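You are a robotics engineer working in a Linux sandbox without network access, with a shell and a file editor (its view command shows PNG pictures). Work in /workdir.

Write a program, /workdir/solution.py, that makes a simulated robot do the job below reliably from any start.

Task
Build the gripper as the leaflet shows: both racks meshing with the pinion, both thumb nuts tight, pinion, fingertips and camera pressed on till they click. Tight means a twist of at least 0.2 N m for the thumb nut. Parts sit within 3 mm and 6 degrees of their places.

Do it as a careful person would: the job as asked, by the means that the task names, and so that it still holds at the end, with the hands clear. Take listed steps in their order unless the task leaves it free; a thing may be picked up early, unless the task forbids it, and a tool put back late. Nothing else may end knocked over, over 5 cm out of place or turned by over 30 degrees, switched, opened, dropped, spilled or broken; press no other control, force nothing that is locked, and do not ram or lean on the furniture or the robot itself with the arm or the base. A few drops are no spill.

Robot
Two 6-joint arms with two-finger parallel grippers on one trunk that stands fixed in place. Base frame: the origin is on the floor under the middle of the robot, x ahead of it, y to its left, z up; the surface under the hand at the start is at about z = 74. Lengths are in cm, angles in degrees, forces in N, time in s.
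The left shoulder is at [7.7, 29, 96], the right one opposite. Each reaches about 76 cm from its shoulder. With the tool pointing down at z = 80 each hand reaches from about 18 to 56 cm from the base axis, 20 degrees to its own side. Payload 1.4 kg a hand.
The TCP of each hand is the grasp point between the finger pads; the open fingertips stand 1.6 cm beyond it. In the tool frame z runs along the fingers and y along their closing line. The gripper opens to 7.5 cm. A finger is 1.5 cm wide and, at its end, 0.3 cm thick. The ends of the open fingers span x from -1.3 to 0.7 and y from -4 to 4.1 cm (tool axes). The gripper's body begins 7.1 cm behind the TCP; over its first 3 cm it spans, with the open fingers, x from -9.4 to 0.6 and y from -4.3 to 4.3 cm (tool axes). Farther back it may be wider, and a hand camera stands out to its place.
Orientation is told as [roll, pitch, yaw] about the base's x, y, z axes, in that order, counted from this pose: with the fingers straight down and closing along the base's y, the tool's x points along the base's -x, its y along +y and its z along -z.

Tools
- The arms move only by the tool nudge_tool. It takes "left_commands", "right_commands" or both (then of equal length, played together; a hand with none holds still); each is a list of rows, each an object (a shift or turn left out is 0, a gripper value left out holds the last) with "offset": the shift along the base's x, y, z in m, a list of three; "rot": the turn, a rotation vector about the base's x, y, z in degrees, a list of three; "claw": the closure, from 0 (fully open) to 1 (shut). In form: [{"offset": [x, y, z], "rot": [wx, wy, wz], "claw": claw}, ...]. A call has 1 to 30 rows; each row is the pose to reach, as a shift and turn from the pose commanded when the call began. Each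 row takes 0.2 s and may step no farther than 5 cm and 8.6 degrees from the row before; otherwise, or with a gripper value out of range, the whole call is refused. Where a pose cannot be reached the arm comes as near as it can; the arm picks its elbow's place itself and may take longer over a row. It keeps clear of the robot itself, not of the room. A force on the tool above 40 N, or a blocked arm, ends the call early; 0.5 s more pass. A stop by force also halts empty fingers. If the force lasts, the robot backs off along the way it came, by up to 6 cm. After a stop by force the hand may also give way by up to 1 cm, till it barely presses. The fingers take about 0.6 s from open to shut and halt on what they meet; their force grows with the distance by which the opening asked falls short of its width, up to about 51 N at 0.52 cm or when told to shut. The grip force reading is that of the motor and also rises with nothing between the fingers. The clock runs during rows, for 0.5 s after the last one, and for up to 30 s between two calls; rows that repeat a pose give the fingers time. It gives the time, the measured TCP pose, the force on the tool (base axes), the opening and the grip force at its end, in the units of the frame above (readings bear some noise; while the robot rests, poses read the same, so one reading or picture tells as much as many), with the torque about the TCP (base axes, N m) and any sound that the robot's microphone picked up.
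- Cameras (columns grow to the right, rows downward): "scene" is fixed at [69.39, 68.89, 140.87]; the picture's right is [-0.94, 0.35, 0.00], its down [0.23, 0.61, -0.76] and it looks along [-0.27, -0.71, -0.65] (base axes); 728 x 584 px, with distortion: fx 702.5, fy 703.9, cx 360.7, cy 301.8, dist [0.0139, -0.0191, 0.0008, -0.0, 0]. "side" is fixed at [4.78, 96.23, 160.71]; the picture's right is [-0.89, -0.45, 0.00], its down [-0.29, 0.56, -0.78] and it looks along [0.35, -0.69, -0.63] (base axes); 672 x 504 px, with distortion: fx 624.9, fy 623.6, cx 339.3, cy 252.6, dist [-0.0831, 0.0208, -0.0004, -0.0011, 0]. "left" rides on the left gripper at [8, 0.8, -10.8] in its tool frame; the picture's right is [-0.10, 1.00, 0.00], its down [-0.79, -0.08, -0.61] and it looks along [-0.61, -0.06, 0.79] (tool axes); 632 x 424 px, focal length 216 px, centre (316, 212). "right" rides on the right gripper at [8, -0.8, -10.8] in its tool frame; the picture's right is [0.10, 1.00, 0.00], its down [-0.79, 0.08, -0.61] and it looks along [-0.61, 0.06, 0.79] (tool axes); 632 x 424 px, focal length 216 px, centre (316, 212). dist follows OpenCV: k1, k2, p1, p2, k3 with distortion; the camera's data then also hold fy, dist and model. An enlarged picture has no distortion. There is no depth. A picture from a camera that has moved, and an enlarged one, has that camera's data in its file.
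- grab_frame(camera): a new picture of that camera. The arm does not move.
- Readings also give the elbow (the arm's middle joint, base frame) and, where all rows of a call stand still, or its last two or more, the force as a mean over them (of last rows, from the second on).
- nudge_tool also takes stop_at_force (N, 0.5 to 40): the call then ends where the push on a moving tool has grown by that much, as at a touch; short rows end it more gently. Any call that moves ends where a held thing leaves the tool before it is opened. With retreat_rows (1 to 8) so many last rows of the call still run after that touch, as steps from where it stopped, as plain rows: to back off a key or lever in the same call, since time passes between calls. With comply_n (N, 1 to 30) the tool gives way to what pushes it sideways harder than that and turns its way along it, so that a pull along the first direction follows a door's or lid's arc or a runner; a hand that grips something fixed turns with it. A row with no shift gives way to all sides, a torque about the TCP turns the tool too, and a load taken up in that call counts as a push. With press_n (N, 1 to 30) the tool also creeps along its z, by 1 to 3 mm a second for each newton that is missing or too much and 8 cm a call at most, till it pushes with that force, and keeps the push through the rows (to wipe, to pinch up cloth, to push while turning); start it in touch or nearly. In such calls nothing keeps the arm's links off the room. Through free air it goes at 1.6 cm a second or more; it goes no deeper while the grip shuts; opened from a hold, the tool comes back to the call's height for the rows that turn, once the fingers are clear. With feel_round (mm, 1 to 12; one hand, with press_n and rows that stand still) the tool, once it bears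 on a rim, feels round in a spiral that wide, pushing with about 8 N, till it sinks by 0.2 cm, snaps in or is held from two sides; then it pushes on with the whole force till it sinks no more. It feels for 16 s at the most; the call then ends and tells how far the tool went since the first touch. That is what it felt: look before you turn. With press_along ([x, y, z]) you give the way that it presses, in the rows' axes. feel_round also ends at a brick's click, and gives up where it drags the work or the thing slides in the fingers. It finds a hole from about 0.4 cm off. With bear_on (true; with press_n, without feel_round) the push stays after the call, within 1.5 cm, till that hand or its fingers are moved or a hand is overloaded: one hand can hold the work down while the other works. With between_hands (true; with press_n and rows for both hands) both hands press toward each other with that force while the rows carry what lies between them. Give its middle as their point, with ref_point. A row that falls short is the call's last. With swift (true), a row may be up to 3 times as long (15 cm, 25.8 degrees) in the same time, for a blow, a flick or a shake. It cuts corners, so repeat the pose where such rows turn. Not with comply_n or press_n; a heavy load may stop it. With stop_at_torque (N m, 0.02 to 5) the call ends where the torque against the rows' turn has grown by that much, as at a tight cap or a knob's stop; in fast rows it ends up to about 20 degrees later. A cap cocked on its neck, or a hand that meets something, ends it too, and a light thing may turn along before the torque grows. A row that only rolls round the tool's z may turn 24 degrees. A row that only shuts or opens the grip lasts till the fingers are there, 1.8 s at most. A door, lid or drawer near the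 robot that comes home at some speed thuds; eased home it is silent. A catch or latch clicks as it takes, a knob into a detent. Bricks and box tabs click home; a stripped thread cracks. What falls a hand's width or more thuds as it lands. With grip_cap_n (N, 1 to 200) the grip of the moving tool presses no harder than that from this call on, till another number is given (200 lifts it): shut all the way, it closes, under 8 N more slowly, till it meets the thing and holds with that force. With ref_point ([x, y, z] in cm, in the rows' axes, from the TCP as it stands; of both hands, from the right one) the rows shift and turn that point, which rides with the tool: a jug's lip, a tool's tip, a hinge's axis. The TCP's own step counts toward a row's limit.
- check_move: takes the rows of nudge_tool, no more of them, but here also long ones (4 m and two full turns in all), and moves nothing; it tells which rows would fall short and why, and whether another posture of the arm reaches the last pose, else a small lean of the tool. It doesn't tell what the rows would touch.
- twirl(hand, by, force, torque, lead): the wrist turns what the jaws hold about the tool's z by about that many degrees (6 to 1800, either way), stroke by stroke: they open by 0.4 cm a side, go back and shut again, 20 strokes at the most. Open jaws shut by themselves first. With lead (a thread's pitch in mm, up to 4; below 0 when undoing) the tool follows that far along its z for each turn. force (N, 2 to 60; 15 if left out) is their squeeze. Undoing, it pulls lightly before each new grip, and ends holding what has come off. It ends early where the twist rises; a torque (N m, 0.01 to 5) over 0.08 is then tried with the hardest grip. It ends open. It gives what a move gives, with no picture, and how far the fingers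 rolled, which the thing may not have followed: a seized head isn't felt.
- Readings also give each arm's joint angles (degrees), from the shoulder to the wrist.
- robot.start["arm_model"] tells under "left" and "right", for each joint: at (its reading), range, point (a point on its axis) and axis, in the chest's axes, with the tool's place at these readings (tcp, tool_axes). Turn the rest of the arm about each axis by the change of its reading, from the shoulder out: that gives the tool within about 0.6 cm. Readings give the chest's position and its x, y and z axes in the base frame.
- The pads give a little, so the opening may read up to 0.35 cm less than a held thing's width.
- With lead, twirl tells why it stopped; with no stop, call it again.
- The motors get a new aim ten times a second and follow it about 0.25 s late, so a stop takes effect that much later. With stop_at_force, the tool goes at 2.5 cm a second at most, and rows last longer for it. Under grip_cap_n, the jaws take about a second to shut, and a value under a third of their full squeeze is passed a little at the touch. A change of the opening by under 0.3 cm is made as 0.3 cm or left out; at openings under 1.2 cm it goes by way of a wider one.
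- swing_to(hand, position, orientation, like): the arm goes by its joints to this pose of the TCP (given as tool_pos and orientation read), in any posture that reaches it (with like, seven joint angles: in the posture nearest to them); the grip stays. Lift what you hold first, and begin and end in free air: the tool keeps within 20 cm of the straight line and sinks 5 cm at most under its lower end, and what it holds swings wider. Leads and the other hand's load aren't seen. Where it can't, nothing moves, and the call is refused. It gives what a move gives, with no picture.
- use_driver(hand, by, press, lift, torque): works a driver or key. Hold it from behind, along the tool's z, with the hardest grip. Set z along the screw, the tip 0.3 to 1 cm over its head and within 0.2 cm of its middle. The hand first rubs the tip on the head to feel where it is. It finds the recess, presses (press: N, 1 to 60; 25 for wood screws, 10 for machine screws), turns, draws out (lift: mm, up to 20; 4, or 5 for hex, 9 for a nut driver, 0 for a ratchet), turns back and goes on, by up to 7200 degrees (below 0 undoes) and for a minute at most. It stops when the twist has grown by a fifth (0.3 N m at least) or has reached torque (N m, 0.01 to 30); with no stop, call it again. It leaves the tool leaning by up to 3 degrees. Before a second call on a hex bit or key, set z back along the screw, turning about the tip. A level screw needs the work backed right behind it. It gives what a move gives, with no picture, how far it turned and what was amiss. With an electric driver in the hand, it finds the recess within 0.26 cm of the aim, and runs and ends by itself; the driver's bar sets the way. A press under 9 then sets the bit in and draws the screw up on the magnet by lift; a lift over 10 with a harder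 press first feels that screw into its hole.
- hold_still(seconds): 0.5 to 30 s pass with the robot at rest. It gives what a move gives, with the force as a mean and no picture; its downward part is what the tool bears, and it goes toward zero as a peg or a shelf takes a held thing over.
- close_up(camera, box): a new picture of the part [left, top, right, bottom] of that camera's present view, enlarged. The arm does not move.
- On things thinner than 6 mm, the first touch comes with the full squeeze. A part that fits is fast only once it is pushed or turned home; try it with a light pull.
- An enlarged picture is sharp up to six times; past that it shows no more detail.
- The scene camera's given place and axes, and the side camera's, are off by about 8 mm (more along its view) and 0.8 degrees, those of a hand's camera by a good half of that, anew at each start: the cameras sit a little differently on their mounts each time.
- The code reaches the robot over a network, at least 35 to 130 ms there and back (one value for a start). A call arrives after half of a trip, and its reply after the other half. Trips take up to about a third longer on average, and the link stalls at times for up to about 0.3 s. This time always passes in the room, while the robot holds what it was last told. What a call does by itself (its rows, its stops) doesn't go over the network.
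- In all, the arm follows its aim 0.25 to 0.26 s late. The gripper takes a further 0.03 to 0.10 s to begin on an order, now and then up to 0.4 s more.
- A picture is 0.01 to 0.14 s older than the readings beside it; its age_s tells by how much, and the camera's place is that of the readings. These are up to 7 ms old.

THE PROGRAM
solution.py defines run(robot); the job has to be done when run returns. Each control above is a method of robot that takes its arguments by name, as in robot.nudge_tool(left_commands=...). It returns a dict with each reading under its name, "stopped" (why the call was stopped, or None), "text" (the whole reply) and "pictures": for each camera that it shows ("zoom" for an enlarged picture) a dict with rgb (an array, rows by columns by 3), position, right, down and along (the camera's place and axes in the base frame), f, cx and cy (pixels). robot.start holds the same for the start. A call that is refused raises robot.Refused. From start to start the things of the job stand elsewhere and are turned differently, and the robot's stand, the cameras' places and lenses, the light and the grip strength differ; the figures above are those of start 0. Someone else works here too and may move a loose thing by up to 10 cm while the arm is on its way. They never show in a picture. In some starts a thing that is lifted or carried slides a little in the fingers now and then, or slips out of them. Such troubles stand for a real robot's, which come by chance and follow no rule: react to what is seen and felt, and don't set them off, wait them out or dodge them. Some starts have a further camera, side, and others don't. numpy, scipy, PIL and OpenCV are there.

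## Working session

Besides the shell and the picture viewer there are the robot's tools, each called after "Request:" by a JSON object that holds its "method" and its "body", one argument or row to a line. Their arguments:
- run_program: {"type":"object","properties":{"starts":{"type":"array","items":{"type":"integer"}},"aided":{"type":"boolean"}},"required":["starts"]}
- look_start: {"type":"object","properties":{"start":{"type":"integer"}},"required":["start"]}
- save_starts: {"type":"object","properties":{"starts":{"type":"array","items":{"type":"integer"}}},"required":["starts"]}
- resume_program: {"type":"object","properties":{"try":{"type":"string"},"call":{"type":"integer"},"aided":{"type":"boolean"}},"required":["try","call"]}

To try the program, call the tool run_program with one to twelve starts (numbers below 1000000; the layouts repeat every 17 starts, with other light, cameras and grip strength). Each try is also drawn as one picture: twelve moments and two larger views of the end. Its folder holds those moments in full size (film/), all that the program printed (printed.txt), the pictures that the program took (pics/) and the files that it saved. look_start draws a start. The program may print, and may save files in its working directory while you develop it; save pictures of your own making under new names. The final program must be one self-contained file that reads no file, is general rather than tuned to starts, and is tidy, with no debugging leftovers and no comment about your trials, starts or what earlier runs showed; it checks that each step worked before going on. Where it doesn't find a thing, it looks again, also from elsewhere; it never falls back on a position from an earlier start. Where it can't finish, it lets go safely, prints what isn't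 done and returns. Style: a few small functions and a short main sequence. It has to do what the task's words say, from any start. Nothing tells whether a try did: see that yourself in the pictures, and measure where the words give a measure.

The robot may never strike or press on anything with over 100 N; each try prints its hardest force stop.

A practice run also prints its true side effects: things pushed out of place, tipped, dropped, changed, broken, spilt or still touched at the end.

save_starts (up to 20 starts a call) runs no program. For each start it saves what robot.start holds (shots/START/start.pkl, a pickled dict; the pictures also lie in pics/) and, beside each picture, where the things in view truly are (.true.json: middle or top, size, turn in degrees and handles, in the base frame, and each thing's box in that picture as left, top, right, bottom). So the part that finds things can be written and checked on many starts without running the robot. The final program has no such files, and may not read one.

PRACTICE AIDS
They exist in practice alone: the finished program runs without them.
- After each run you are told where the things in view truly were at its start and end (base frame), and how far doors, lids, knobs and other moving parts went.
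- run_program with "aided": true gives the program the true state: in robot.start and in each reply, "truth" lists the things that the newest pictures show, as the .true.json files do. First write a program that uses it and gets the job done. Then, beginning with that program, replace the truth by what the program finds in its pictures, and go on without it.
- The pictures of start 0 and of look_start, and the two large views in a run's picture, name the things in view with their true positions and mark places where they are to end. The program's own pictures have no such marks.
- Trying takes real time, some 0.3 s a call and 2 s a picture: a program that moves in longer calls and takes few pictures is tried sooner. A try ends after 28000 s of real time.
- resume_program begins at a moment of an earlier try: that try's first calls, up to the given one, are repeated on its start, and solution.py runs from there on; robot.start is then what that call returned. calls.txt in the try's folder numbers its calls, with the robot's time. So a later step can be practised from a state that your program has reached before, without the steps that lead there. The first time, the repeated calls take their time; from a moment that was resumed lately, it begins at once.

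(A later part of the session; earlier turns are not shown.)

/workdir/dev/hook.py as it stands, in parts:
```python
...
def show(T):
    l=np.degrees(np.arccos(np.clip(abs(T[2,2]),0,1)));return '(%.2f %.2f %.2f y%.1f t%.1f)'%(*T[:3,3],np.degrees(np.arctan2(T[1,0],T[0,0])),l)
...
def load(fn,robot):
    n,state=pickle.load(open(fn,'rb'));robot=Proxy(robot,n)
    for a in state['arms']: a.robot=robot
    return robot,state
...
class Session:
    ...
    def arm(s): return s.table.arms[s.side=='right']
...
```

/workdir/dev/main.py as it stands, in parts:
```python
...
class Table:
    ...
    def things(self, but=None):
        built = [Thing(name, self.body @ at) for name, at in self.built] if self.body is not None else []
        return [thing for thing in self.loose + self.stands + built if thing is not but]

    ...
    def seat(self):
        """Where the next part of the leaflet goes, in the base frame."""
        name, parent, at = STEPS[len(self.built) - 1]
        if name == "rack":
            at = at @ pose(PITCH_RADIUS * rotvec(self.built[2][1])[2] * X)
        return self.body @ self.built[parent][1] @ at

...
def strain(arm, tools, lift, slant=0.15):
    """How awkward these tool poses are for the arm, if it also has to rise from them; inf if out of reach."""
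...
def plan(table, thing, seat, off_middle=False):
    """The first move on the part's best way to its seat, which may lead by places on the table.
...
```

```bash
cd /workdir && cat dev/st1.py && grep -v -E "^(calibrate|identify|pick|settled|body )" runs/036_start22/log.txt | cut -c1-190 | sed -n 1,130p
```

```text
import sys,glob,re,collections
R=collections.defaultdict(list);En=collections.defaultdict(list)
for f in sorted(sum((glob.glob(f'/workdir/runs/{a}_*/log.txt') for a in sys.argv[1:]),[])):
    L=open(f).read().split('\n');n=0
    for i,l in enumerate(L):
        if l.startswith('=='): name=l.split()[1];n=0
        if l.startswith('enter'): n+=1
        if l.startswith('TRUE'):
            En[name].append(n)
            r=[x for x in L[i-2:i] if x.startswith('refit '+name)]
            if r and name!='nut': R[name].append(r[0].split('[')[1].split()[2])
        if l.startswith('TROUBLE') and n: En[name].append(-n);n=0
for k in En: print(k,'pecks',En[k],'refit z',' '.join(R[k]))
== body left 1 w 5.8 at [28. 16. 78.] lean -1 0
TROUBLE the body is not in the hand call 106 t 233.0
== body right 1 w 5.8 at [28. 16. 78.] lean 12 10
held 0.69 0.69 [1.7 0.9 0.9 -1.4 0.1 0.3] gap -0.03 
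held 0.64 0.64 [-1.7 -0.2 0.6 0.2 -3.0 -0.1] gap -0.03 
put [-5.6 -2.7 0.6 -1.0 1.2 0.3]
STEP 1 call 137 t 291.8 real 253 cpu 47
== servo left 1 w 2.0 at [33. 48. 76.] lean 1 0
held 0.64 0.64 [-0.2 -0.2 0.2 0.3 0.1 0.1] gap -0.08 
held 0.54 0.66 [0.2 0.4 0.6 -0.4 -1.0 0.0] gap -0.11 
enter (0, 0) 4 [0.4 -0.5 -0.0 -0.7 -0.0 0.0] gap 0.18 sunk 0.17 [1.2 -0.8 1.7 -0.9 -0.2 -0.0] 
held 0.69 0.69 [1.1 0.4 0.3 -0.5 1.4 -0.2] gap -0.11 
enter (0, 0) 3 [-0.3 0.3 0.0 -0.3 -0.9 -0.0] gap 0.01 sunk 0.68 [1.2 -0.5 6.8 -0.6 -1.4 -0.1] 
down [-1.0 -0.1 -0.7 0.2 0.5 -0.1]
refit servo 0.69 [0.2 -0.1 -1.2 0.3 -0.6 -0.0]
refit servo 0.67 [0.5 -0.4 -0.0 0.1 -0.0 -0.1]
TRUE (0.99 0.04 foot 0.5 top 4.9 yaw 0 tilt 0) body [33.2, 0.9, 77.8] -139.0
STEP 2 call 171 t None real 289 cpu 49
== pinion left 2 w 2.7 at [38. 14. 75.] lean -1 0
held 0.68 0.68 [0.3 -0.2 -0.3 0.1 0.2 -0.1] gap -0.15 
held 0.68 0.68 [0.1 0.0 -0.2 -0.0 0.0 0.0] gap -0.15 
put [-5.6 -1.7 -3.7 -0.5 2.0 -0.2]
== pinion left 1 w 2.7 at [34. 37. 75.] lean 0 0
held 0.7 0.7 [-0.1 -0.1 0.2 -0.4 0.0 0.1] gap -0.15 
held 0.71 0.71 [-0.0 0.0 0.1 -0.0 0.0 0.0] gap -0.15 
refit servo 0.69 [-0.1 -0.1 -0.0 0.0 0.0 0.1]
refit servo 0.73 [-0.0 -0.1 -0.0 0.0 0.0 0.1]
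enter (0, 0) 2 [0.1 -0.1 -0.0 -0.1 -0.2 0.1] gap 0.25 sunk 0.26 [1.5 -0.7 2.6 -0.4 -0.6 0.2] 
down [-1.5 0.7 2.2 0.4 0.6 -0.2]
press 19 [-2.1, 2.1, 20.3] 
pressed [-1.4 0.9 2.2 0.5 0.5 -0.2]
press 27 [0.9, -0.9, 27.8] 
pressed [-1.2 0.7 1.8 0.7 0.8 -0.2]
press 34 [2.4, -2.5, 28.3] 
pressed [-0.2 0.5 -8.7 0.9 0.8 -0.1]
TROUBLE the pinion does not go home call 212 t 400.3
held 0.15 0.76 [-1.7 -0.0 -8.4 0.0 -23.0 1.9] gap -0.15 
put [-1.0 -4.2 7.3 0.0 0.1 -0.7]
== pinion right 1 w 2.7 at [44. -2. 75.] lean 0 0
held 0.64 0.64 [-0.0 0.1 -0.1 -0.2 0.5 -0.1] gap -0.15 
held 0.7 0.7 [0.1 -0.0 -0.1 0.1 -0.0 0.0] gap -0.15 
refit servo 0.66 [-0.3 -0.1 -0.0 -0.1 -0.0 -0.2]
refit servo 0.61 [-0.1 -0.1 -0.0 -0.0 0.0 -0.1]
enter (0, 0) 5 [-0.4 0.6 0.2 -0.0 -0.7 -0.1] gap 0.28 sunk 0.24 [0.5 1.2 2.4 0.2 -1.0 -0.0] 
down [-0.5 -1.2 2.4 -0.2 1.0 0.0]
press 19 [-1.5, -0.1, 19.3] 
pressed [-0.7 -0.4 2.1 -0.2 0.9 0.1]
press 27 [-0.5, -1.4, 26.4] 
pressed [-1.5 0.1 -0.6 -0.4 1.1 0.2]
press 34 [0.4, 0.3, 29.1] 
pressed [-0.9 -1.8 -5.6 -1.2 1.5 -0.1]
TROUBLE the pinion does not go home call 257 t 475.2
held 0.29 0.67 [-1.1 -0.0 -4.1 0.2 -12.8 -0.4] gap -0.15 
put [-2.6 -3.2 1.3 -0.7 0.2 -0.1]
== pinion left 2 w 2.7 at [44. -1. 75.] lean 1 0
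held 0.66 0.66 [-0.6 -0.3 0.2 0.1 0.5 0.1] gap -0.15 
held 0.68 0.68 [0.0 0.0 0.0 0.1 0.0 0.0] gap -0.15 
put [-5.3 -1.9 -3.7 -0.5 1.4 -0.3]
== pinion left 1 w 2.7 at [34. 37. 75.] lean 0 -1
held 0.7 0.7 [0.1 -0.1 0.3 -0.5 0.1 0.0] gap -0.15 
held 0.69 0.69 [-0.2 -0.0 0.4 -0.1 0.1 -0.1] gap -0.15 
refit servo 0.73 [0.1 0.8 0.0 -0.1 0.0 0.1]
refit servo 0.5 [-0.1 -0.0 -0.0 -0.0 0.0 -0.1]
enter (0, 0) 2 [0.2 -0.3 -0.0 -1.2 0.1 0.0] gap 0.25 sunk 0.28 [1.4 -0.4 2.8 -1.5 -0.0 0.1] 
down [-1.4 0.4 2.0 1.5 0.0 -0.1]
press 19 [0.6, -1.1, 21.7] 
pressed [-0.9 0.7 1.6 1.5 0.1 -0.1]
press 27 [1.7, -2.3, 24.0] 
pressed [-1.9 0.8 -7.3 2.2 0.2 -0.2]
press 34 [-0.2, -0.8, 32.0] 
pressed [-0.2 2.5 -7.6 2.3 0.2 -0.0]
TROUBLE the pinion does not go home call 315 t 580.0
held 0.18 0.93 [-1.0 0.1 -9.1 0.8 -31.5 -2.9] gap -0.15 
put [1.6 1.2 6.6 -0.3 0.4 0.7]
== pinion right 1 w 2.7 at [45. -1. 75.] lean 1 0
held 0.63 0.63 [0.6 0.2 -0.4 0.3 0.4 0.1] gap -0.15 
held 0.65 0.65 [-0.1 0.0 0.1 -0.1 0.1 -0.0] gap -0.15 
refit servo 0.69 [-0.2 -0.2 -0.0 0.1 -0.0 0.1]
refit servo 0.64 [-0.1 -0.0 -0.0 0.0 0.0 0.1]
enter (0, 0) 3 [-0.3 -0.2 -0.0 0.2 -0.8 0.0] gap 0.31 sunk 0.26 [0.9 0.9 2.6 0.6 -1.1 -0.0] 
down [-0.9 -0.9 2.2 -0.6 1.1 0.0]
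press 19 [-3.6, -1.8, 19.3] 
pressed [-0.5 -1.3 1.9 -0.6 1.2 -0.1]
press 27 [0.3, -0.9, 27.0] 
pressed [0.2 -1.6 1.6 -0.6 1.3 -0.1]
press 34 [1.4, 2.0, 28.5] 
pressed [-2.7 0.1 -5.6 -1.0 1.5 0.5]
TROUBLE the pinion does not go home call 373 t 677.8
held 0.3 0.64 [-0.9 0.0 -3.6 0.0 -9.1 1.8] gap -0.15 
put [-1.0 -2.4 1.0 -0.5 -0.1 -0.0]
== pinion right 1 w 2.7 at [44. -1. 75.] lean -1 1
TROUBLE the pinion is not where it was call 407 t None
== pinion left 1 w 2.7 at [47.  6. 75.] lean 0 -1
held 0.28 0.74 [-1.7 -0.2 -0.9 -0.2 0.2 0.1] gap -0.15 
held 0.69 0.69 [-0.2 -0.0 0.2 -0.0 0.0 -0.0] gap -0.15 
refit servo 0.71 [0.2 0.0 -0.0 -0.1 0.1 -0.2]
refit servo 0.66 [-0.0 -0.0 -0.0 -0.0 -0.0 -0.2]
enter (0, 0) 3 [0.3 -0.5 -0.1 -0.5 -0.5 0.1] gap 0.18 sunk 0.22 [1.1 -1.8 2.2 -0.8 -0.8 0.0] 
down [-1.1 0.5 2.7 0.5 0.4 -0.1]
press 19 [1.9, -1.3, 19.3] 
pressed [-1.5 0.6 2.6 0.5 0.5 -0.1]
press 27 [0.7, -0.9, 22.8] 
pressed [-4.0 4.7 -4.4 1.7 1.5 -0.1]
press 34 [2.2, -1.5, 30.0] 
pressed [-4.7 4.6 -4.7 2.0 1.8 -0.2]
TROUBLE the pinion does not go home call 464 t 852.0
held 0.13 0.66 [-2.1 -0.2 -4.2 1.3 -28.4 -0.5] gap -0.15 
put [-2.1 -5.3 4.7 -0.0 0.4 -0.7]
== pinion right 1 w 2.7 at [44. -1. 75.] lean 1 0
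held 0.65 0.65 [0.2 0.0 -0.4 0.4 0.7 0.0] gap -0.15 
held 0.7 0.7 [0.0 0.0 -0.1 -0.1 0.0 -0.0] gap -0.15 
refit servo 0.62 [0.3 -0.1 -0.0 0.0 0.1 0.1]
refit servo 0.6 [0.1 -0.1 -0.0 0.0 0.0 0.0]
enter (0, 0) 5 [-0.6 -0.5 0.1 0.3 -0.7 0.0] gap 0.55 sunk 0.32 [0.3 0.2 3.2 0.5 -0.9 -0.0] 
down [-0.3 -0.2 1.6 -0.5 0.9 0.0]
press 19 [1.8, 2.0, 17.3] 
pressed [0.6 0.5 -2.0 -0.6 0.8 0.1]
#520 stopped: None heard: snap
press 27 [-0.6, -0.8, 25.4] snap
pressed [0.7 0.7 -3.4 -1.0 1.2 0.1]
refit pinion 0.76 [-1.3 -0.3 -2.5 -0.1 -0.8 0.1]
refit pinion 0.75 [-0.1 -0.1 -0.0 0.0 -0.0 -0.0]
TRUE (0.07 0.05 foot 4.4 top 6.2 yaw -22 tilt 0) body [33.2, 0.9, 77.8] -139.0
STEP 3 call 525 t None real 696 cpu 68
== bearing left 1 w 2.2 at [38. 27. 75.] lean -1 0
held 0.6 0.6 [-0.8 -0.0 0.4 0.3 -1.5 -0.0] gap -0.13 
held 0.59 0.59 [-0.0 -0.0 -0.0 0.4 0.1 0.0] gap -0.13 
refit pinion 0.63 [-0.0 -0.2 -0.0 -0.0 0.0 0.2]
refit pinion 0.56 [-0.1 -0.0 -0.0 0.0 -0.0 0.0]
enter (0, 0) 3 [-0.1 0.4 0.1 -0.9 -0.1 0.1] gap 0.43 sunk 0.17 [0.5 0.1 1.7 -1.0 -0.2 0.2] 
```

```bash
cd /workdir && grep -h -E "^STEP" runs/036_start23/log.txt; grep -c . runs/036_start23/replies.txt; grep -h TROUBLE runs/036_*/log.txt | cut -c1-100 | sed -E 's/ call.*//' | sort | uniq -c | sort -rn; free -m; nproc
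```

```text
STEP 1 call 120 t 276.8 real 226 cpu 39
STEP 2 call 148 t None real 255 cpu 40
STEP 3 call 273 t None real 385 cpu 47
STEP 4 call 311 t None real 428 cpu 49
STEP 5 call 384 t None real 508 cpu 54
STEP 6 call 432 t None real 564 cpu 56
STEP 7 call 461 t None real 595 cpu 58
STEP 8 call 515 t None real 653 cpu 61
STEP 9 call 647 t None real 800 cpu 72
STEP 11 call 867 t 1455.9 real 1110 cpu 83
STEP 12 call 915 t None real 1160 cpu 87
STEP 13 call 1003 t None real 1257 cpu 94
STEP 14 call 1113 t None real 1416 cpu 106
STEP 15 call 1178 t None real 1501 cpu 113
20743
     16 TROUBLE the pinion does not go home
      6 TROUBLE the servo is not to be found
      6 TROUBLE the finger is not to be found
      6 TROUBLE the body is not where it was
      5 TROUBLE the pinion is not to be found
      3 TROUBLE the right arm cannot reach
      3 TROUBLE the left arm was stopped: out of reach
      3 TROUBLE the camera is not where it was
      2 TROUBLE the tip does not go home
      2 TROUBLE the pinion is not where it was
      2 TROUBLE the left arm was stopped: stopped in row 6 (left hand): the force on the tool passed its lim
      2 TROUBLE the finger does not go in
      2 TROUBLE the finger does not go home
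      1 TROUBLE the servo does not go home
      1 TROUBLE the right arm was stopped: stopped in row 4 (right hand): the force on the tool passed its l
      1 TROUBLE the right arm was stopped: out of reach
      1 TROUBLE the rack does not go home
      1 TROUBLE the pinion is not in the hand
      1 TROUBLE the left arm was stopped: stopped in row 7 (left hand): the held thing left the tool; the co
      1 TROUBLE the left arm was stopped: stopped in row 4 (left hand): the force on the tool passed its lim
      1 TROUBLE the left arm cannot reach
      1 TROUBLE the finger is not in the hand
      1 TROUBLE the finger does not sit in its place
      1 TROUBLE the cover does not go home
      1 TROUBLE the body is not in the hand
               total        used        free      shared  buff/cache   available
Mem:            3984         299        3757          13         103        3685
Swap:              0           0           0
2
```

```bash
cd /workdir && python3 dev/st1.py 036; for n in rack cover finger tip camera spacer; do echo "---- $n"; for f in runs/036_start*/log.txt; do awk -v n=$n '/^==/{on=($2==n)} on&&/^(enter|down|pressed|TROUBLE|TRUE)/{print substr($0,1,120)}' $f | sed -E 's/ body \[.*//' ; done | head -24; done
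```

```text
servo pecks [-1, 2, 1, 2, 2, 1, 1] refit z -0.1 -0.7 -0.9 -1.2 -0.3 0.7
pinion pecks [-1, 1, -1, -1, -1, -1, -1, -1, -1, -1, -1, -1, -1, -1, 1, -1, 1, -1, -1, -1, -1, -1, 4] refit z -2.3 -2.5 -2.0 -0.8
bearing pecks [1, 3, 4, 1] refit z 0.5 0.5 -0.1 0.2
rack pecks [1, 1, 1, 5, -1, 1, 1, 1, 1] refit z -0.5 -0.6 -1.2 0.3 -1.5 -0.6 -0.8 0.1
spacer pecks [1, 1, 1, 1, 1, 6, 1, 1] refit z 0.7 0.4 -0.2 -0.0 0.3 0.5 -0.6 0.4
cover pecks [2, 2, -1, 1, 1] refit z 0.0 0.0 0.0 0.2
nut pecks [2, -1, -1, -1, -2, 1, 1, -1] refit z 
finger pecks [1, 1, 1, -9, -9, 1, 1, -1, 1, -1, 1, -1] refit z -0.7 -0.6 -0.1 -0.9 0.0 -2.2 0.1
tip pecks [1, -1, 1, 1, 1, -1, 1, 1] refit z 0.7 -0.7 -0.9 -0.0 0.1 -1.0
camera pecks [-2, -1, -1, 1, 1] refit z 0.4 0.5
---- rack
enter (0, 0) 6 [0.4 -0.3 -0.1 -0.4 -0.4 -0.0] gap 0.15 sunk 0.54 [1.9 -1.2 5.4 -0.7 -0.9 -0.1] 
down [-0.7 0.8 0.3 0.4 0.1 0.0]
TRUE (0.30 -1.69 foot 2.7 top 7.5 yaw -180 tilt 0)
enter (0, 0) 3 [-0.3 0.0 -0.0 0.3 -0.8 0.0] gap 0.4 sunk 0.47 [1.6 -0.4 4.7 0.2 -1.4 0.0] 
down [-1.0 0.7 -0.4 0.1 0.2 0.2]
TRUE (-0.55 1.74 foot 2.7 top 7.5 yaw 0 tilt 0) (0.30 -1.69 foot 2.7 top 7.5 yaw -180 tilt 0)
enter (0, 0) 5 [-0.1 0.2 0.0 -0.6 -1.5 0.1] gap 0.3 sunk 0.7 [0.9 1.4 7.0 -0.1 -2.0 0.1] 
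down [-0.9 -1.4 1.2 0.1 2.0 -0.1]
TRUE (0.55 -1.69 foot 2.7 top 7.5 yaw -180 tilt 0)
enter (0, 0) 1 [-0.3 0.1 0.0 0.3 -0.8 -0.2] gap 0.42 sunk -0.12 [-1.6 -0.6 -1.2 0.3 -0.9 -0.1] 
enter (0, 0) 3 [-0.3 0.4 -0.0 0.7 -1.1 -0.1] gap 0.22 sunk -0.12 [-1.0 0.0 -1.2 0.8 -1.1 -0.1] 
enter (1, 0) 2 [-0.2 -0.5 0.1 1.2 -1.4 -0.1] gap 0.48 sunk -0.12 [-1.0 -1.4 -1.2 1.0 -1.2 -0.1] 
enter (-1, 0) 0 [-0.4 0.3 0.0 1.1 -1.3 -0.0] gap 0.2 sunk -0.09 [-1.3 0.6 -0.9 0.9 -1.2 0.0] 
enter (0, 1) 11 [-0.9 -0.4 0.2 1.0 -1.3 0.0] gap 0.14 sunk 0.69 [-2.1 -0.9 6.9 1.1 -1.4 -0.0] 
down [2.5 0.4 1.3 -1.1 1.4 0.0]
TRUE (-0.69 1.77 foot 2.7 top 7.5 yaw 0 tilt 0) (0.55 -1.69 foot 2.7 top 7.5 yaw -180 tilt 0)
enter (0, 0) 1 [-0.2 -0.4 0.0 -0.2 -0.7 -0.0] gap 0.33 sunk 0.41 [1.7 -1.6 4.1 -0.6 -1.2 0.0] 
down [-1.3 1.5 4.1 0.1 0.5 0.1]
pressed [-1.7 1.5 4.4 0.0 0.5 0.2]
pressed [-1.3 2.1 4.0 0.0 0.6 0.3]
TROUBLE the rack does not go home call 336 t 610.2
enter (0, 0) 10 [0.7 0.6 0.1 1.5 0.4 -0.1] gap 0.14 sunk 0.48 [1.3 0.7 4.8 1.7 0.2 -0.2] 
down [-0.8 -0.2 -0.3 -0.4 0.1 0.4]
TRUE (0.50 -1.76 foot 2.7 top 7.5 yaw -179 tilt 0)
---- cover
enter (0, 0) 4 [0.6 -0.2 0.2 -1.4 -0.9 -0.0] gap 0.21 sunk 0.01 [-0.5 0.3 0.1 -1.3 -0.7 -0.0] 
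enter (0, 0) 2 [-0.4 0.1 -0.1 -0.9 -0.7 -0.1] gap 0.14 sunk 0.78 [0.8 -0.4 7.8 -1.1 -1.5 -0.1] 
down [-0.6 0.5 -0.6 0.5 0.3 0.1]
TRUE (0.03 0.03 foot 5.5 top 6.2 yaw 0 tilt 0)
enter (0, 0) 6 [0.3 0.5 0.2 1.3 0.7 -0.2] gap 0.35 sunk -0.08 [0.5 -0.4 -0.8 1.0 0.7 -0.3] 
enter (0, 0) 1 [0.3 -0.4 -0.0 0.9 0.5 -0.0] gap 0.13 sunk 0.69 [1.2 1.2 6.9 1.5 -0.0 0.0] 
down [0.3 -0.4 0.3 -0.5 -0.0 -0.1]
TRUE (0.01 -0.03 foot 5.5 top 6.2 yaw -180 tilt 0)
enter (0, 0) 6 [-0.2 0.3 -0.0 0.6 0.5 -0.0] gap 0.27 sunk 0.51 [0.7 1.5 5.1 0.9 0.2 -0.0] 
down [-0.5 0.5 7.1 0.1 -0.0 0.2]
pressed [-1.0 0.1 7.4 -0.0 0.0 0.2]
pressed [-2.2 1.8 7.2 0.1 0.0 0.3]
TROUBLE the cover does not go home call 545 t 917.5
TROUBLE the left arm was stopped: stopped in row 4 (left hand): the force on the tool passed its limit at 40 N (the read
TROUBLE the left arm was stopped: stopped in row 7 (left hand): the held thing left the tool; the commanded pose is now 
enter (0, 0) 3 [0.1 0.1 0.0 0.3 -0.0 -0.0] gap 0.44 sunk 0.55 [1.2 1.1 5.5 0.8 -0.4 -0.3] 
down [-0.4 -0.1 0.6 -0.2 -0.1 0.2]
TRUE (-0.09 0.04 foot 5.5 top 6.2 yaw 0 tilt 0)
enter (0, 0) 3 [0.2 0.4 -0.1 0.1 -0.7 0.1] gap 0.16 sunk 0.71 [2.1 0.5 7.1 -0.1 -1.6 0.2] 
down [-1.2 0.2 0.0 -0.1 0.8 -0.0]
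TRUE (0.10 0.03 foot 5.5 top 6.2 yaw -180 tilt 0)
---- finger
TROUBLE the finger is not in the hand call 731 t 1227.0
enter (0, 0) 11 [-1.8 0.2 0.1 0.4 1.0 0.1] gap -0.63 sunk 0.81 [0.1 -0.5 8.1 0.2 0.4 0.0] 
down [0.9 0.1 -0.9 -0.1 -0.4 -0.1]
TRUE (2.19 -0.92 foot 6.2 top 12.2 yaw 179 tilt 0)
enter (0, 0) 11 [-1.8 0.4 0.4 0.6 1.0 0.1] gap -0.77 sunk 0.91 [0.5 -0.8 9.1 0.4 0.0 -0.0] 
down [-0.1 0.9 -0.9 0.0 -0.4 0.1]
TRUE (-2.23 1.07 foot 6.2 top 12.2 yaw 0 tilt 0) (2.19 -0.92 foot 6.2 top 12.2 yaw 179 tilt 0)
enter (0, 0) 3 [0.5 0.2 0.0 -0.5 -1.0 0.0] gap 0.18 sunk 0.58 [1.0 -1.3 5.8 -1.1 -1.4 -0.0] 
down [-1.1 0.7 0.7 0.3 0.3 -0.1]
TRUE (2.20 -1.01 foot 6.2 top 12.2 yaw -178 tilt 0)
enter (0, 0) 6 [0.3 -0.1 -0.0 1.1 0.3 0.0] gap -0.16 sunk 0.22 [1.1 0.3 2.2 1.3 0.1 -0.1] 
enter (0, 0) 3 [0.3 -0.0 -0.0 1.0 0.1 -0.0] gap -0.19 sunk 0.25 [0.5 1.0 2.5 1.2 -0.2 -0.0] 
enter (1, 0) 9 [0.1 -0.1 0.0 1.1 -0.0 -0.0] gap 0.2 sunk 0.16 [0.6 0.1 1.6 1.4 -0.2 -0.1] 
enter (-1, 0) 0 [0.4 0.4 -0.1 1.1 0.1 0.1] gap -0.05 sunk 0.26 [0.8 0.8 2.6 1.3 -0.2 0.2] 
enter (0, 1) 8 [-0.3 0.4 -0.0 1.4 0.1 -0.1] gap -0.17 sunk 0.24 [-0.1 1.6 2.4 1.7 -0.2 -0.1] 
enter (0, -1) 2 [0.3 -0.1 -0.0 1.2 0.0 0.0] gap -0.05 sunk 0.27 [1.6 0.3 2.7 1.6 -0.2 -0.1] 
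enter (2, 0) 3 [0.5 0.4 -0.1 1.4 -0.2 0.1] gap -0.02 sunk 0.24 [1.2 1.5 2.4 1.7 -0.5 0.1] 
enter (-2, 0) 2 [0.3 0.1 -0.0 0.9 0.3 -0.1] gap -0.2 sunk 0.26 [1.2 0.4 2.6 1.1 -0.0 -0.1] 
enter (0, 0) 9 [0.6 0.3 -0.1 1.6 0.3 0.0] gap -0.07 sunk 0.26 [0.9 0.9 2.6 1.9 0.1 0.1] 
TROUBLE the finger does not go in call 957 t 1559.7
enter (0, 0) 2 [-0.4 -0.2 0.0 -0.5 -0.5 -0.1] gap 0.54 sunk 0.07 [-0.1 -0.2 0.7 -0.6 -0.5 -0.0] 
enter (0, 0) 2 [0.3 0.1 -0.0 -1.1 -0.3 -0.0] gap -0.04 sunk 0.1 [0.5 -0.1 1.0 -1.2 -0.4 -0.0] 
enter (1, 0) 1 [0.3 0.3 0.0 -1.3 -1.0 0.0] gap -0.13 sunk 0.19 [0.6 -0.7 1.9 -1.5 -1.3 -0.1] 
enter (-1, 0) 2 [0.0 0.3 0.0 -1.2 -0.6 -0.0] gap -0.05 sunk 0.2 [0.3 -0.2 2.0 -1.4 -0.8 -0.0] 
---- tip
enter (0, 0) 4 [-0.4 0.2 0.0 -1.0 -0.4 0.1] gap -0.01 sunk 0.65 [1.2 0.9 6.5 -0.8 -1.5 0.1] 
down [-1.6 -0.8 2.2 -0.2 0.3 -0.4]
pressed [-1.5 -0.6 1.0 -0.0 0.4 -0.4]
TRUE (2.14 0.00 foot 10.2 top 12.7 yaw -1 tilt 0)
TROUBLE the right arm was stopped: stopped in row 4 (right hand): the force on the tool passed its limit at 40 N (the re
enter (0, 0) 2 [-0.1 -0.3 0.0 0.0 -0.6 -0.1] gap 0.3 sunk 0.63 [1.9 -0.5 6.3 -0.2 -1.7 -0.0] 
down [-0.7 -0.0 12.2 -0.2 0.1 0.1]
pressed [-1.3 -0.8 12.7 -0.2 0.5 0.0]
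pressed [-1.8 -1.2 12.3 -0.3 0.9 -0.0]
pressed [-2.3 -0.4 11.9 -0.3 1.3 0.1]
TROUBLE the tip does not go home call 1012 t 1705.4
enter (0, 0) 2 [-0.4 0.4 -0.0 0.6 1.4 0.1] gap -0.34 sunk 0.8 [0.5 -0.1 8.0 0.2 0.6 0.1] 
down [-1.1 2.6 -5.0 0.6 -0.2 0.1]
pressed [-1.4 1.5 -7.1 0.4 -0.6 -0.1]
TRUE (2.14 0.00 foot 10.2 top 12.7 yaw 1 tilt 0) (-2.03 0.15 foot 10.2 top 12.7 yaw -1 tilt 0)
enter (0, 0) 8 [-0.0 0.4 -0.0 0.5 -1.0 -0.0] gap 0.53 sunk 0.39 [0.7 -0.4 3.9 0.1 -1.3 -0.0] 
down [1.6 -1.6 14.1 -1.1 -0.2 0.1]
pressed [1.6 1.7 -3.2 -0.1 0.6 0.3]
TRUE (2.21 -0.09 foot 10.2 top 12.7 yaw -180 tilt 0)
enter (0, 0) 2 [-0.4 0.3 0.0 -1.3 0.1 0.1] gap 0.27 sunk 0.52 [0.4 -0.5 5.2 -1.8 -0.5 0.1] 
down [2.2 -1.6 8.9 -0.8 -0.8 -0.3]
pressed [-0.1 0.1 -4.2 0.1 0.3 -0.3]
TRUE (-2.55 0.08 foot 10.2 top 12.7 yaw -180 tilt 0) (2.21 -0.09 foot 10.2 top 12.7 yaw -180 tilt 0)
enter (0, 0) 4 [-0.3 -0.5 -0.1 0.4 0.2 -0.1] gap -0.0 sunk 0.49 [1.2 -2.3 4.9 -0.0 -0.1 -0.2] 
---- camera
TROUBLE the camera is not where it was call 1062 t None
enter (0, 0) 6 [-0.3 -0.4 -0.0 -0.0 -1.1 -0.1] gap 0.18 sunk 0.29 [-0.6 -0.3 2.9 -0.2 -1.1 -0.0] 
enter (0, 0) 11 [-1.2 -0.1 0.3 -1.2 1.2 0.0] gap 0.12 sunk -0.07 [-2.0 0.0 -0.7 -1.2 1.5 0.1] 
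TROUBLE the body is not where it was call 1160 t None
TROUBLE the body is not where it was call 1197 t None
enter (0, 0) 11 [-0.1 -0.5 0.1 -0.7 0.4 -0.2] gap -0.41 sunk 0.93 [4.2 0.1 9.3 -0.6 -0.9 -0.2] 
down [-4.2 -0.1 1.7 0.6 0.9 0.2]
pressed [-23.1 6.1 -17.6 2.5 4.3 1.3]
pressed [-20.1 5.5 -18.7 2.4 2.4 1.5]
TROUBLE the left arm was stopped: stopped in row 6 (left hand): the force on the tool passed its limit at 43 N (the read
TROUBLE the camera is not where it was call 1320 t None
TROUBLE the camera is not where it was call 1368 t None
TROUBLE the body is not where it was call 1431 t None
enter (0, 0) 11 [8.7 17.5 -3.6 6.8 -0.6 0.2] gap 3.5 sunk -3.08 [3.2 7.8 -30.8 5.8 3.1 -1.3] 
TROUBLE the body is not where it was call 1234 t None
enter (0, 0) 3 [0.3 -0.5 0.3 -1.0 0.4 -0.0] gap 0.35 sunk 0.64 [1.5 -0.5 6.4 -1.2 -0.0 0.1] 
down [-0.9 0.5 1.6 0.5 0.0 -0.1]
pressed [-0.3 1.1 0.2 -0.4 -0.5 0.0]
TRUE (0.02 -4.01 foot 1.8 top 5.0 yaw 179 tilt 0)
enter (0, 0) 2 [0.1 -0.2 0.1 -0.1 -1.2 -0.1] gap 0.15 sunk 0.55 [1.1 1.5 5.5 0.5 -1.6 -0.5] 
down [-1.5 -0.3 2.3 -0.3 0.6 0.2]
pressed [-2.8 -0.7 0.7 -0.8 1.3 0.4]
TRUE (-0.02 -4.01 foot 1.8 top 5.0 yaw 179 tilt 0)
---- spacer
enter (0, 0) 7 [-0.6 0.1 -0.0 -1.4 -0.0 0.6] gap 0.39 sunk 0.42 [1.0 0.4 4.2 -1.5 -0.6 0.6] 
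down [-0.5 0.2 2.7 0.4 -0.0 -0.1]
pressed [-1.3 -0.8 -2.3 0.6 0.1 -0.2]
TRUE (5.23 -0.02 foot 3.2 top 5.5 yaw 167 tilt 0)
enter (0, 0) 1 [-0.4 -0.3 0.1 -0.2 -0.6 0.1] gap 0.31 sunk 0.7 [1.3 -0.4 7.0 -0.4 -1.5 0.1] 
down [-0.7 0.2 0.0 0.1 0.4 -0.1]
TRUE (5.23 -0.02 foot 3.2 top 5.5 yaw 167 tilt 0) (-5.26 0.05 foot 3.2 top 5.5 yaw 169 tilt 0)
enter (0, 0) 1 [0.0 0.0 0.0 -1.0 0.0 -0.0] gap 0.07 sunk 0.35 [0.4 -0.3 3.5 -1.3 -0.2 -0.0] 
down [-0.7 -1.3 -0.9 -0.1 0.2 -0.2]
TRUE (5.25 0.05 foot 3.2 top 5.5 yaw 81 tilt 0)
enter (0, 0) 8 [0.3 -0.5 -0.1 -1.0 -0.5 0.1] gap 0.6 sunk 0.44 [1.3 -0.2 4.4 -1.2 -0.8 0.2] 
down [-0.7 -0.1 0.2 0.2 0.4 0.1]
TRUE (5.25 0.05 foot 3.2 top 5.5 yaw 81 tilt 0) (-5.17 -0.04 foot 3.2 top 5.5 yaw -130 tilt 0)
enter (0, 0) 6 [0.5 -0.5 -0.1 -0.4 -1.1 -0.2] gap 0.56 sunk 0.49 [1.0 -0.9 4.9 -0.7 -1.4 -0.2] 
down [-0.6 -0.3 0.6 -0.1 0.4 0.2]
TRUE (5.16 0.07 foot 3.2 top 5.5 yaw -33 tilt 0)
enter (0, 0) 4 [0.0 -0.5 -0.1 -0.8 -0.3 0.0] gap 0.69 sunk 0.1 [0.4 -0.5 1.0 -0.8 -0.4 0.0] 
enter (0, 0) 1 [-0.4 -0.3 0.0 -0.3 -0.2 -0.2] gap 0.27 sunk 0.18 [0.1 -1.1 1.8 -0.5 -0.4 -0.2] 
enter (1, 0) 1 [0.3 0.4 -0.0 -0.4 -0.4 -0.0] gap 0.29 sunk 0.02 [0.9 -0.5 0.2 -0.5 -0.4 -0.1] 
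enter (-1, 0) 3 [0.1 -0.2 -0.0 -0.0 -0.0 -0.1] gap -0.0 sunk 0.16 [0.2 -0.7 1.6 -0.1 -0.2 -0.1] 
enter (0, 1) 1 [0.0 -0.1 -0.0 -0.0 -0.1 -0.0] gap -0.1 sunk 0.2 [0.4 0.3 2.0 -0.1 -0.2 0.0] 
enter (0, -1) 1 [0.3 -0.3 -0.1 -0.3 0.1 -0.1] gap 0.21 sunk 0.45 [1.0 -0.3 4.5 -0.5 -0.2 0.0] 
down [-0.1 -0.5 1.1 -0.1 -0.3 0.1]
TRUE (-5.20 0.02 foot 3.2 top 5.5 yaw -9 tilt 0) (5.16 0.07 foot 3.2 top 5.5 yaw -33 tilt 0)
```

```bash
cd /workdir && cat > /tmp/dbg.py <<'E'
import sys;sys.path.insert(0,'/workdir/dev')
import hook,main as M,pickle,numpy as np,glob
n,tb,side=pickle.load(open(glob.glob('runs/036_start22/2begin*')[0],'rb'))
th=[t for t in tb.loose if t.name=='pinion'][0]
print(hook.show(tb.body),th.middle,[(a.side,T[:3,3]) for a,T in tb.shunned])
f=M.fits
def ff(table,arm,thing,T,g,w,sp):
    r=f(table,arm,thing,T,g,w,sp);print(arm.side,hook.show(T@g),sp,r,M.strain(arm,(T@g)[None],5));return r
M.fits=ff
r=M.plan(tb,th,tb.seat());print(M.plan.info,r[0].side,hook.show(r[4]))
E
python3 /tmp/dbg.py | tail -40; grep -n -B12 -A14 "passed its limit" runs/036_start23/replies.txt | cut -c1-220 | grep -v -E "right_|chest|elbow|joint" | head -60
```

```text
(33.14 -0.48 74.02 y-140.0 t0.3) [38.04 14.01 74.58] [('left', array([29.39, 16.07, 77.57]))]
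left (35.00 37.50 75.77 y-90.0 t0.0) 1.6 True [0.]
left (35.00 37.50 76.27 y180.0 t0.0) 1.6 True [0.]
left (38.05 14.00 76.00 y-119.6 t0.5) 1.6 True [0.]
left (33.10 -0.45 80.19 y-140.2 t0.4) 0.7 True [0.]
(np.float64(12.00104112794919), 2, 4) left (35.00 37.50 74.00 y0.0 t0.0)
8779-stops so far: 1, the hardest at 40 N
8780:stopped in row 4 (left hand): the force on the tool passed its limit at 40 N (the readings are from after the stop); the commanded pose is now the measured one
8781-#569 nudge_tool {} rows=1
8782-t: 965.2
8783-left_tool_pos: [29.46, 14.94, 76.0]
8784-left_orientation: [0.5, -29.3, -39.5]
8785-left_wrist_force: [-0.5, 0.8, 0.1]
8786-left_torque: [-0.12, 0.07, -0.07]
8787-left_finger_gap: 7.46
8788-left_grip_force: 0.0
```

```bash
cd /workdir && sed -n 8700,8800p runs/036_start23/replies.txt | grep -E "^#|left_tool_pos|left_wrist|left_orient|left_finger|stopped" | cut -c1-150; grep -n -A12 "cover does not go home" runs/036_start23/log.txt | cut -c1-170
```

```text
#564 nudge_tool {} rows=4
left_tool_pos: [29.75, 15.37, 79.49]
left_orientation: [1.0, -29.1, -39.7]
left_wrist_force: [0.6, -0.2, -2.8]
left_finger_gap: 7.46
#565 close_up {'camera': 'left', 'box': [172, 55, 441, 235]} rows=0
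#566 nudge_tool {} rows=5
left_tool_pos: [29.44, 14.98, 76.56]
left_orientation: [1.0, -29.9, -39.8]
left_wrist_force: [1.1, -0.7, -4.5]
left_finger_gap: 7.46
#567 close_up {'camera': 'left', 'box': [198, 97, 418, 244]} rows=0
#568 nudge_tool {} rows=4
left_tool_pos: [29.46, 14.94, 76.0]
left_orientation: [0.5, -29.3, -39.5]
left_wrist_force: [0.9, 0.6, 2.5]
left_finger_gap: 7.46
stopped in row 4 (left hand): the force on the tool passed its limit at 40 N (the readings are from after the stop); the commanded pose is now the mea
#569 nudge_tool {} rows=1
left_tool_pos: [29.46, 14.94, 76.0]
left_orientation: [0.5, -29.3, -39.5]
left_wrist_force: [-0.5, 0.8, 0.1]
left_finger_gap: 7.46
263:TROUBLE the cover does not go home call 545 t 917.5
264-held 0.84 0.84 [-0.0 -0.0 -0.0 0.0 -0.6 0.0] gap -0.06 
265-put [-2.6 0.8 12.7 0.3 0.5 0.2]
266-identify [30.  15.6 74.8] 8.15 [('cover', 30.3), ('cover', 28.7)]
267-== cover left 1 w 5.8 at [31. 15. 75.] lean 29 30
268-pick 0.61 [-4.4 -2.8 -5.4 -0.5 -0.5 0.1]
269-pick 0.83 [1.9 -2.2 -0.5 -0.0 0.9 -0.0]
270-#568 stopped: stopped in row 4 (left hand): the force on the tool passed its limit at 40 N (the readings are from after the stop); the commanded pose is now the measu
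271-TROUBLE the left arm was stopped: stopped in row 4 (left hand): the force on the tool passed its limit at 40 N (the readings are from after the stop); the commanded p
272-identify [30.6 15.  74.8] 8.71 [('cover', 38.8), ('cover', 38.7)]
273-== cover left 1 w 5.8 at [31. 15. 75.] lean -1 0
274-pick 0.79 [-4.1 -4.0 -5.0 -0.1 0.1 -0.1]
275-pick 0.78 [0.0 -0.9 -0.2 -0.2 -0.0 -0.0]
```

```bash
cd /workdir && awk '/^#54[4-9] |^#55[0-6] /{on=1} /^#557 /{exit} on' runs/036_start23/replies.txt | grep -E "^#|left_tool_pos|left_wrist|left_orient|stopped|reach" | cut -c1-150 | paste -sd' ' | sed 's/ #/\n#/g' | cut -c1-220
```

```text
#544 nudge_tool {} rows=6 left_tool_pos: [20.26, 54.52, 98.4] left_orientation: [0.9, -11.8, 60.0] left_wrist_force: [-0.1, 0.0, -0.1]
#545 nudge_tool {} rows=1 left_tool_pos: [20.26, 54.52, 98.4] left_orientation: [0.9, -11.8, 60.0] left_wrist_force: [-0.5, -0.5, -0.5]
#546 nudge_tool {} rows=1 left_tool_pos: [20.21, 54.54, 98.41] left_orientation: [1.0, -11.8, 60.0] left_wrist_force: [0.0, -0.1, -1.2]
#547 nudge_tool {} rows=1 left_tool_pos: [20.21, 54.55, 98.42] left_orientation: [1.0, -11.8, 60.0] left_wrist_force: [0.6, -0.2, -0.5]
#548 nudge_tool {} rows=8 left_tool_pos: [20.2, 54.56, 98.43] left_orientation: [1.0, -11.8, 60.0] left_wrist_force: [0.5, -0.5, -1.0]
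#549 nudge_tool {} rows=16 left_tool_pos: [20.2, 54.57, 98.44] left_orientation: [1.0, -11.8, 60.1] left_wrist_force: [0.5, -0.9, -1.1]
#550 close_up {'camera': 'right', 'box': [181, 81, 477, 280]} rows=0
#551 nudge_tool {} rows=5 left_tool_pos: [20.2, 54.57, 98.44] left_orientation: [1.0, -11.8, 60.1] left_wrist_force: [-0.1, -0.7, -1.6]
#552 nudge_tool {} rows=6 left_tool_pos: [20.19, 54.58, 98.45] left_orientation: [1.0, -11.8, 60.1] left_wrist_force: [-0.2, -0.1, -0.3]
#553 nudge_tool {} rows=2 left_tool_pos: [20.2, 54.58, 98.45] left_orientation: [1.0, -11.8, 60.1] left_wrist_force: [-0.5, -0.7, -1.0]
#554 nudge_tool {} rows=6 left_tool_pos: [20.19, 54.58, 98.46] left_orientation: [1.0, -11.8, 60.1] left_wrist_force: [0.8, -0.5, -0.5]
#555 nudge_tool {} rows=14 left_tool_pos: [20.19, 54.59, 98.47] left_orientation: [1.0, -11.9, 60.1] left_wrist_force: [0.9, -1.0, -0.5]
#556 grab_frame {'camera': 'right'} rows=0
```

```bash
cd /workdir && awk '/^#53[4-9] |^#54[0-9] |^#55[0-6] /{on=1} /^#557 /{exit} on' runs/036_start23/replies.txt | grep -E "^#|right_tool_pos|right_wrist|right_orient|stopped|reach" | cut -c1-150 | paste -sd' ' | sed 's/ #/\n#/g' | sed 's/right_//g' | cut -c1-220; grep -A8 "^== cover" runs/036_start23/log.txt | head -12; python3 - <<'E'
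import sys;sys.path.insert(0,'/workdir/dev')
import hook,main as M,pickle,numpy as np,glob
n,tb,side=pickle.load(open(sorted(glob.glob('runs/036_start23/8hover*'))[0],'rb'))
for t in tb.things(): print(t.name,t.middle)
E
```

```text
#534 nudge_tool {} rows=2 tool_pos: [35.67, 3.88, 83.41] orientation: [-0.5, -0.9, 42.3] wrist_force: [3.9, 5.2, 0.5]
#535 nudge_tool {} rows=2 tool_pos: [35.58, 3.86, 83.42] orientation: [-0.5, -0.8, 42.7] wrist_force: [2.4, 2.9, 0.7]
#536 nudge_tool {} rows=2 tool_pos: [35.5, 3.75, 83.36] orientation: [-0.6, -0.5, 42.4] wrist_force: [-0.8, -0.5, -0.1]
#537 nudge_tool {} rows=2 tool_pos: [35.66, 3.84, 83.35] orientation: [-0.7, -0.9, 42.6] wrist_force: [5.1, 5.5, 2.1]
#538 nudge_tool {} rows=2 tool_pos: [35.6, 3.7, 83.36] orientation: [-0.7, -0.6, 42.5] wrist_force: [0.0, 1.7, 0.4]
#539 nudge_tool {} rows=2 tool_pos: [35.61, 3.75, 83.36] orientation: [-0.7, -0.7, 42.5] wrist_force: [4.0, 4.3, -0.2]
#540 nudge_tool {} rows=6 tool_pos: [35.48, 3.58, 82.58] orientation: [-0.7, 0.2, 42.5] wrist_force: [-6.3, -6.1, -1.9]
#541 nudge_tool {} rows=6 tool_pos: [35.51, 3.75, 81.8] orientation: [0.1, -0.4, 42.6] wrist_force: [4.3, 6.6, 4.1]
#542 nudge_tool {} rows=6 tool_pos: [35.45, 3.71, 81.72] orientation: [0.1, -0.2, 42.7] wrist_force: [-1.6, -0.4, 6.1]
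#543 nudge_tool {} rows=1 tool_pos: [35.46, 3.72, 81.83] orientation: [0.1, -0.3, 42.7] wrist_force: [-0.5, -0.6, 0.8]
#544 nudge_tool {} rows=6 tool_pos: [35.38, 3.75, 81.62] orientation: [0.0, -0.2, 42.8] wrist_force: [5.5, 6.4, 12.5]
#545 nudge_tool {} rows=1 tool_pos: [35.34, 3.89, 81.81] orientation: [0.1, -0.4, 42.8] wrist_force: [5.4, 6.7, 3.9]
#546 nudge_tool {} rows=1 tool_pos: [35.33, 3.9, 81.83] orientation: [0.1, -0.4, 42.8] wrist_force: [6.1, 5.7, 3.1]
#547 nudge_tool {} rows=1 tool_pos: [35.33, 3.91, 81.84] orientation: [0.1, -0.4, 42.8] wrist_force: [6.2, 6.0, 2.2]
#548 nudge_tool {} rows=8 tool_pos: [35.24, 3.64, 86.37] orientation: [0.3, -1.9, 42.8] wrist_force: [0.1, -1.9, -0.4]
#549 nudge_tool {} rows=16 tool_pos: [30.19, 14.69, 77.6] orientation: [-0.7, 0.1, -37.3] wrist_force: [5.2, 7.4, 0.3]
#550 close_up {'camera': 'right', 'box': [181, 81, 477, 280]} rows=0
#551 nudge_tool {} rows=5 tool_pos: [30.37, 14.94, 76.86] orientation: [0.0, 0.4, -37.8] wrist_force: [-6.0, -9.5, 2.2]
#552 nudge_tool {} rows=6 tool_pos: [30.24, 15.12, 76.7] orientation: [0.1, 1.2, -37.8] wrist_force: [-2.1, -4.3, 4.1]
#553 nudge_tool {} rows=2 tool_pos: [30.25, 15.2, 76.79] orientation: [0.2, 1.3, -37.8] wrist_force: [2.6, 2.9, 0.6]
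#554 nudge_tool {} rows=6 tool_pos: [30.25, 15.0, 79.58] orientation: [0.4, 1.4, -37.9] wrist_force: [6.1, 9.2, -0.2]
#555 nudge_tool {} rows=14 tool_pos: [22.78, 14.97, 87.72] orientation: [-0.5, -14.5, 1.9] wrist_force: [-0.4, -1.0, -1.9]
#556 grab_frame {'camera': 'right'} rows=0
== cover right 1 w 5.8 at [44. -7. 76.] lean 0 0
pick 0.85 [-0.4 -0.0 1.1 0.1 0.3 -0.1]
pick 0.84 [1.0 0.3 0.3 0.2 0.0 -0.0]
settled [0.2 -0.6 0.1 -0.1 0.0 -0.1]
held 0.79 0.79 [0.1 0.1 0.2 -0.4 0.1 -0.0] gap -0.06 
held 0.78 0.78 [-0.0 0.0 -0.1 0.1 0.1 0.0] gap -0.06 
body 0.69 [2.8 2.0 2.7 -0.1 -0.2 0.0]
body 0.7 [0.8 0.8 0.4 0.0 -0.0 0.0]
enter (0, 0) 6 [-0.2 0.3 -0.0 0.6 0.5 -0.0] gap 0.27 sunk 0.51 [0.7 1.5 5.1 0.9 0.2 -0.0] 
--
== cover left 1 w 5.8 at [31. 15. 75.] lean 29 30
pick 0.61 [-4.4 -2.8 -5.4 -0.5 -0.5 0.1]
nut [ 37.08 -17.19  74.56]
finger [ 60.17 -19.58  76.81]
tip [ 27.08 -12.49  74.79]
finger [60.53 -1.62 76.73]
nut [63.73  4.5  74.5 ]
tip [53.15  6.77 74.41]
camera [43.16 45.18 74.53]
stand [44.41 -6.6  74.7 ]
stand [37.79 25.37 74.49]
body [34.66  4.31 77.86]
servo [34.5   3.03 76.81]
pinion [35.29  3.59 79.39]
bearing [35.23  3.59 79.88]
rack [33.78  4.58 79.26]
rack [36.66  2.48 79.26]
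spacer [31.32  0.21 78.52]
spacer [39.23  6.96 78.48]
```

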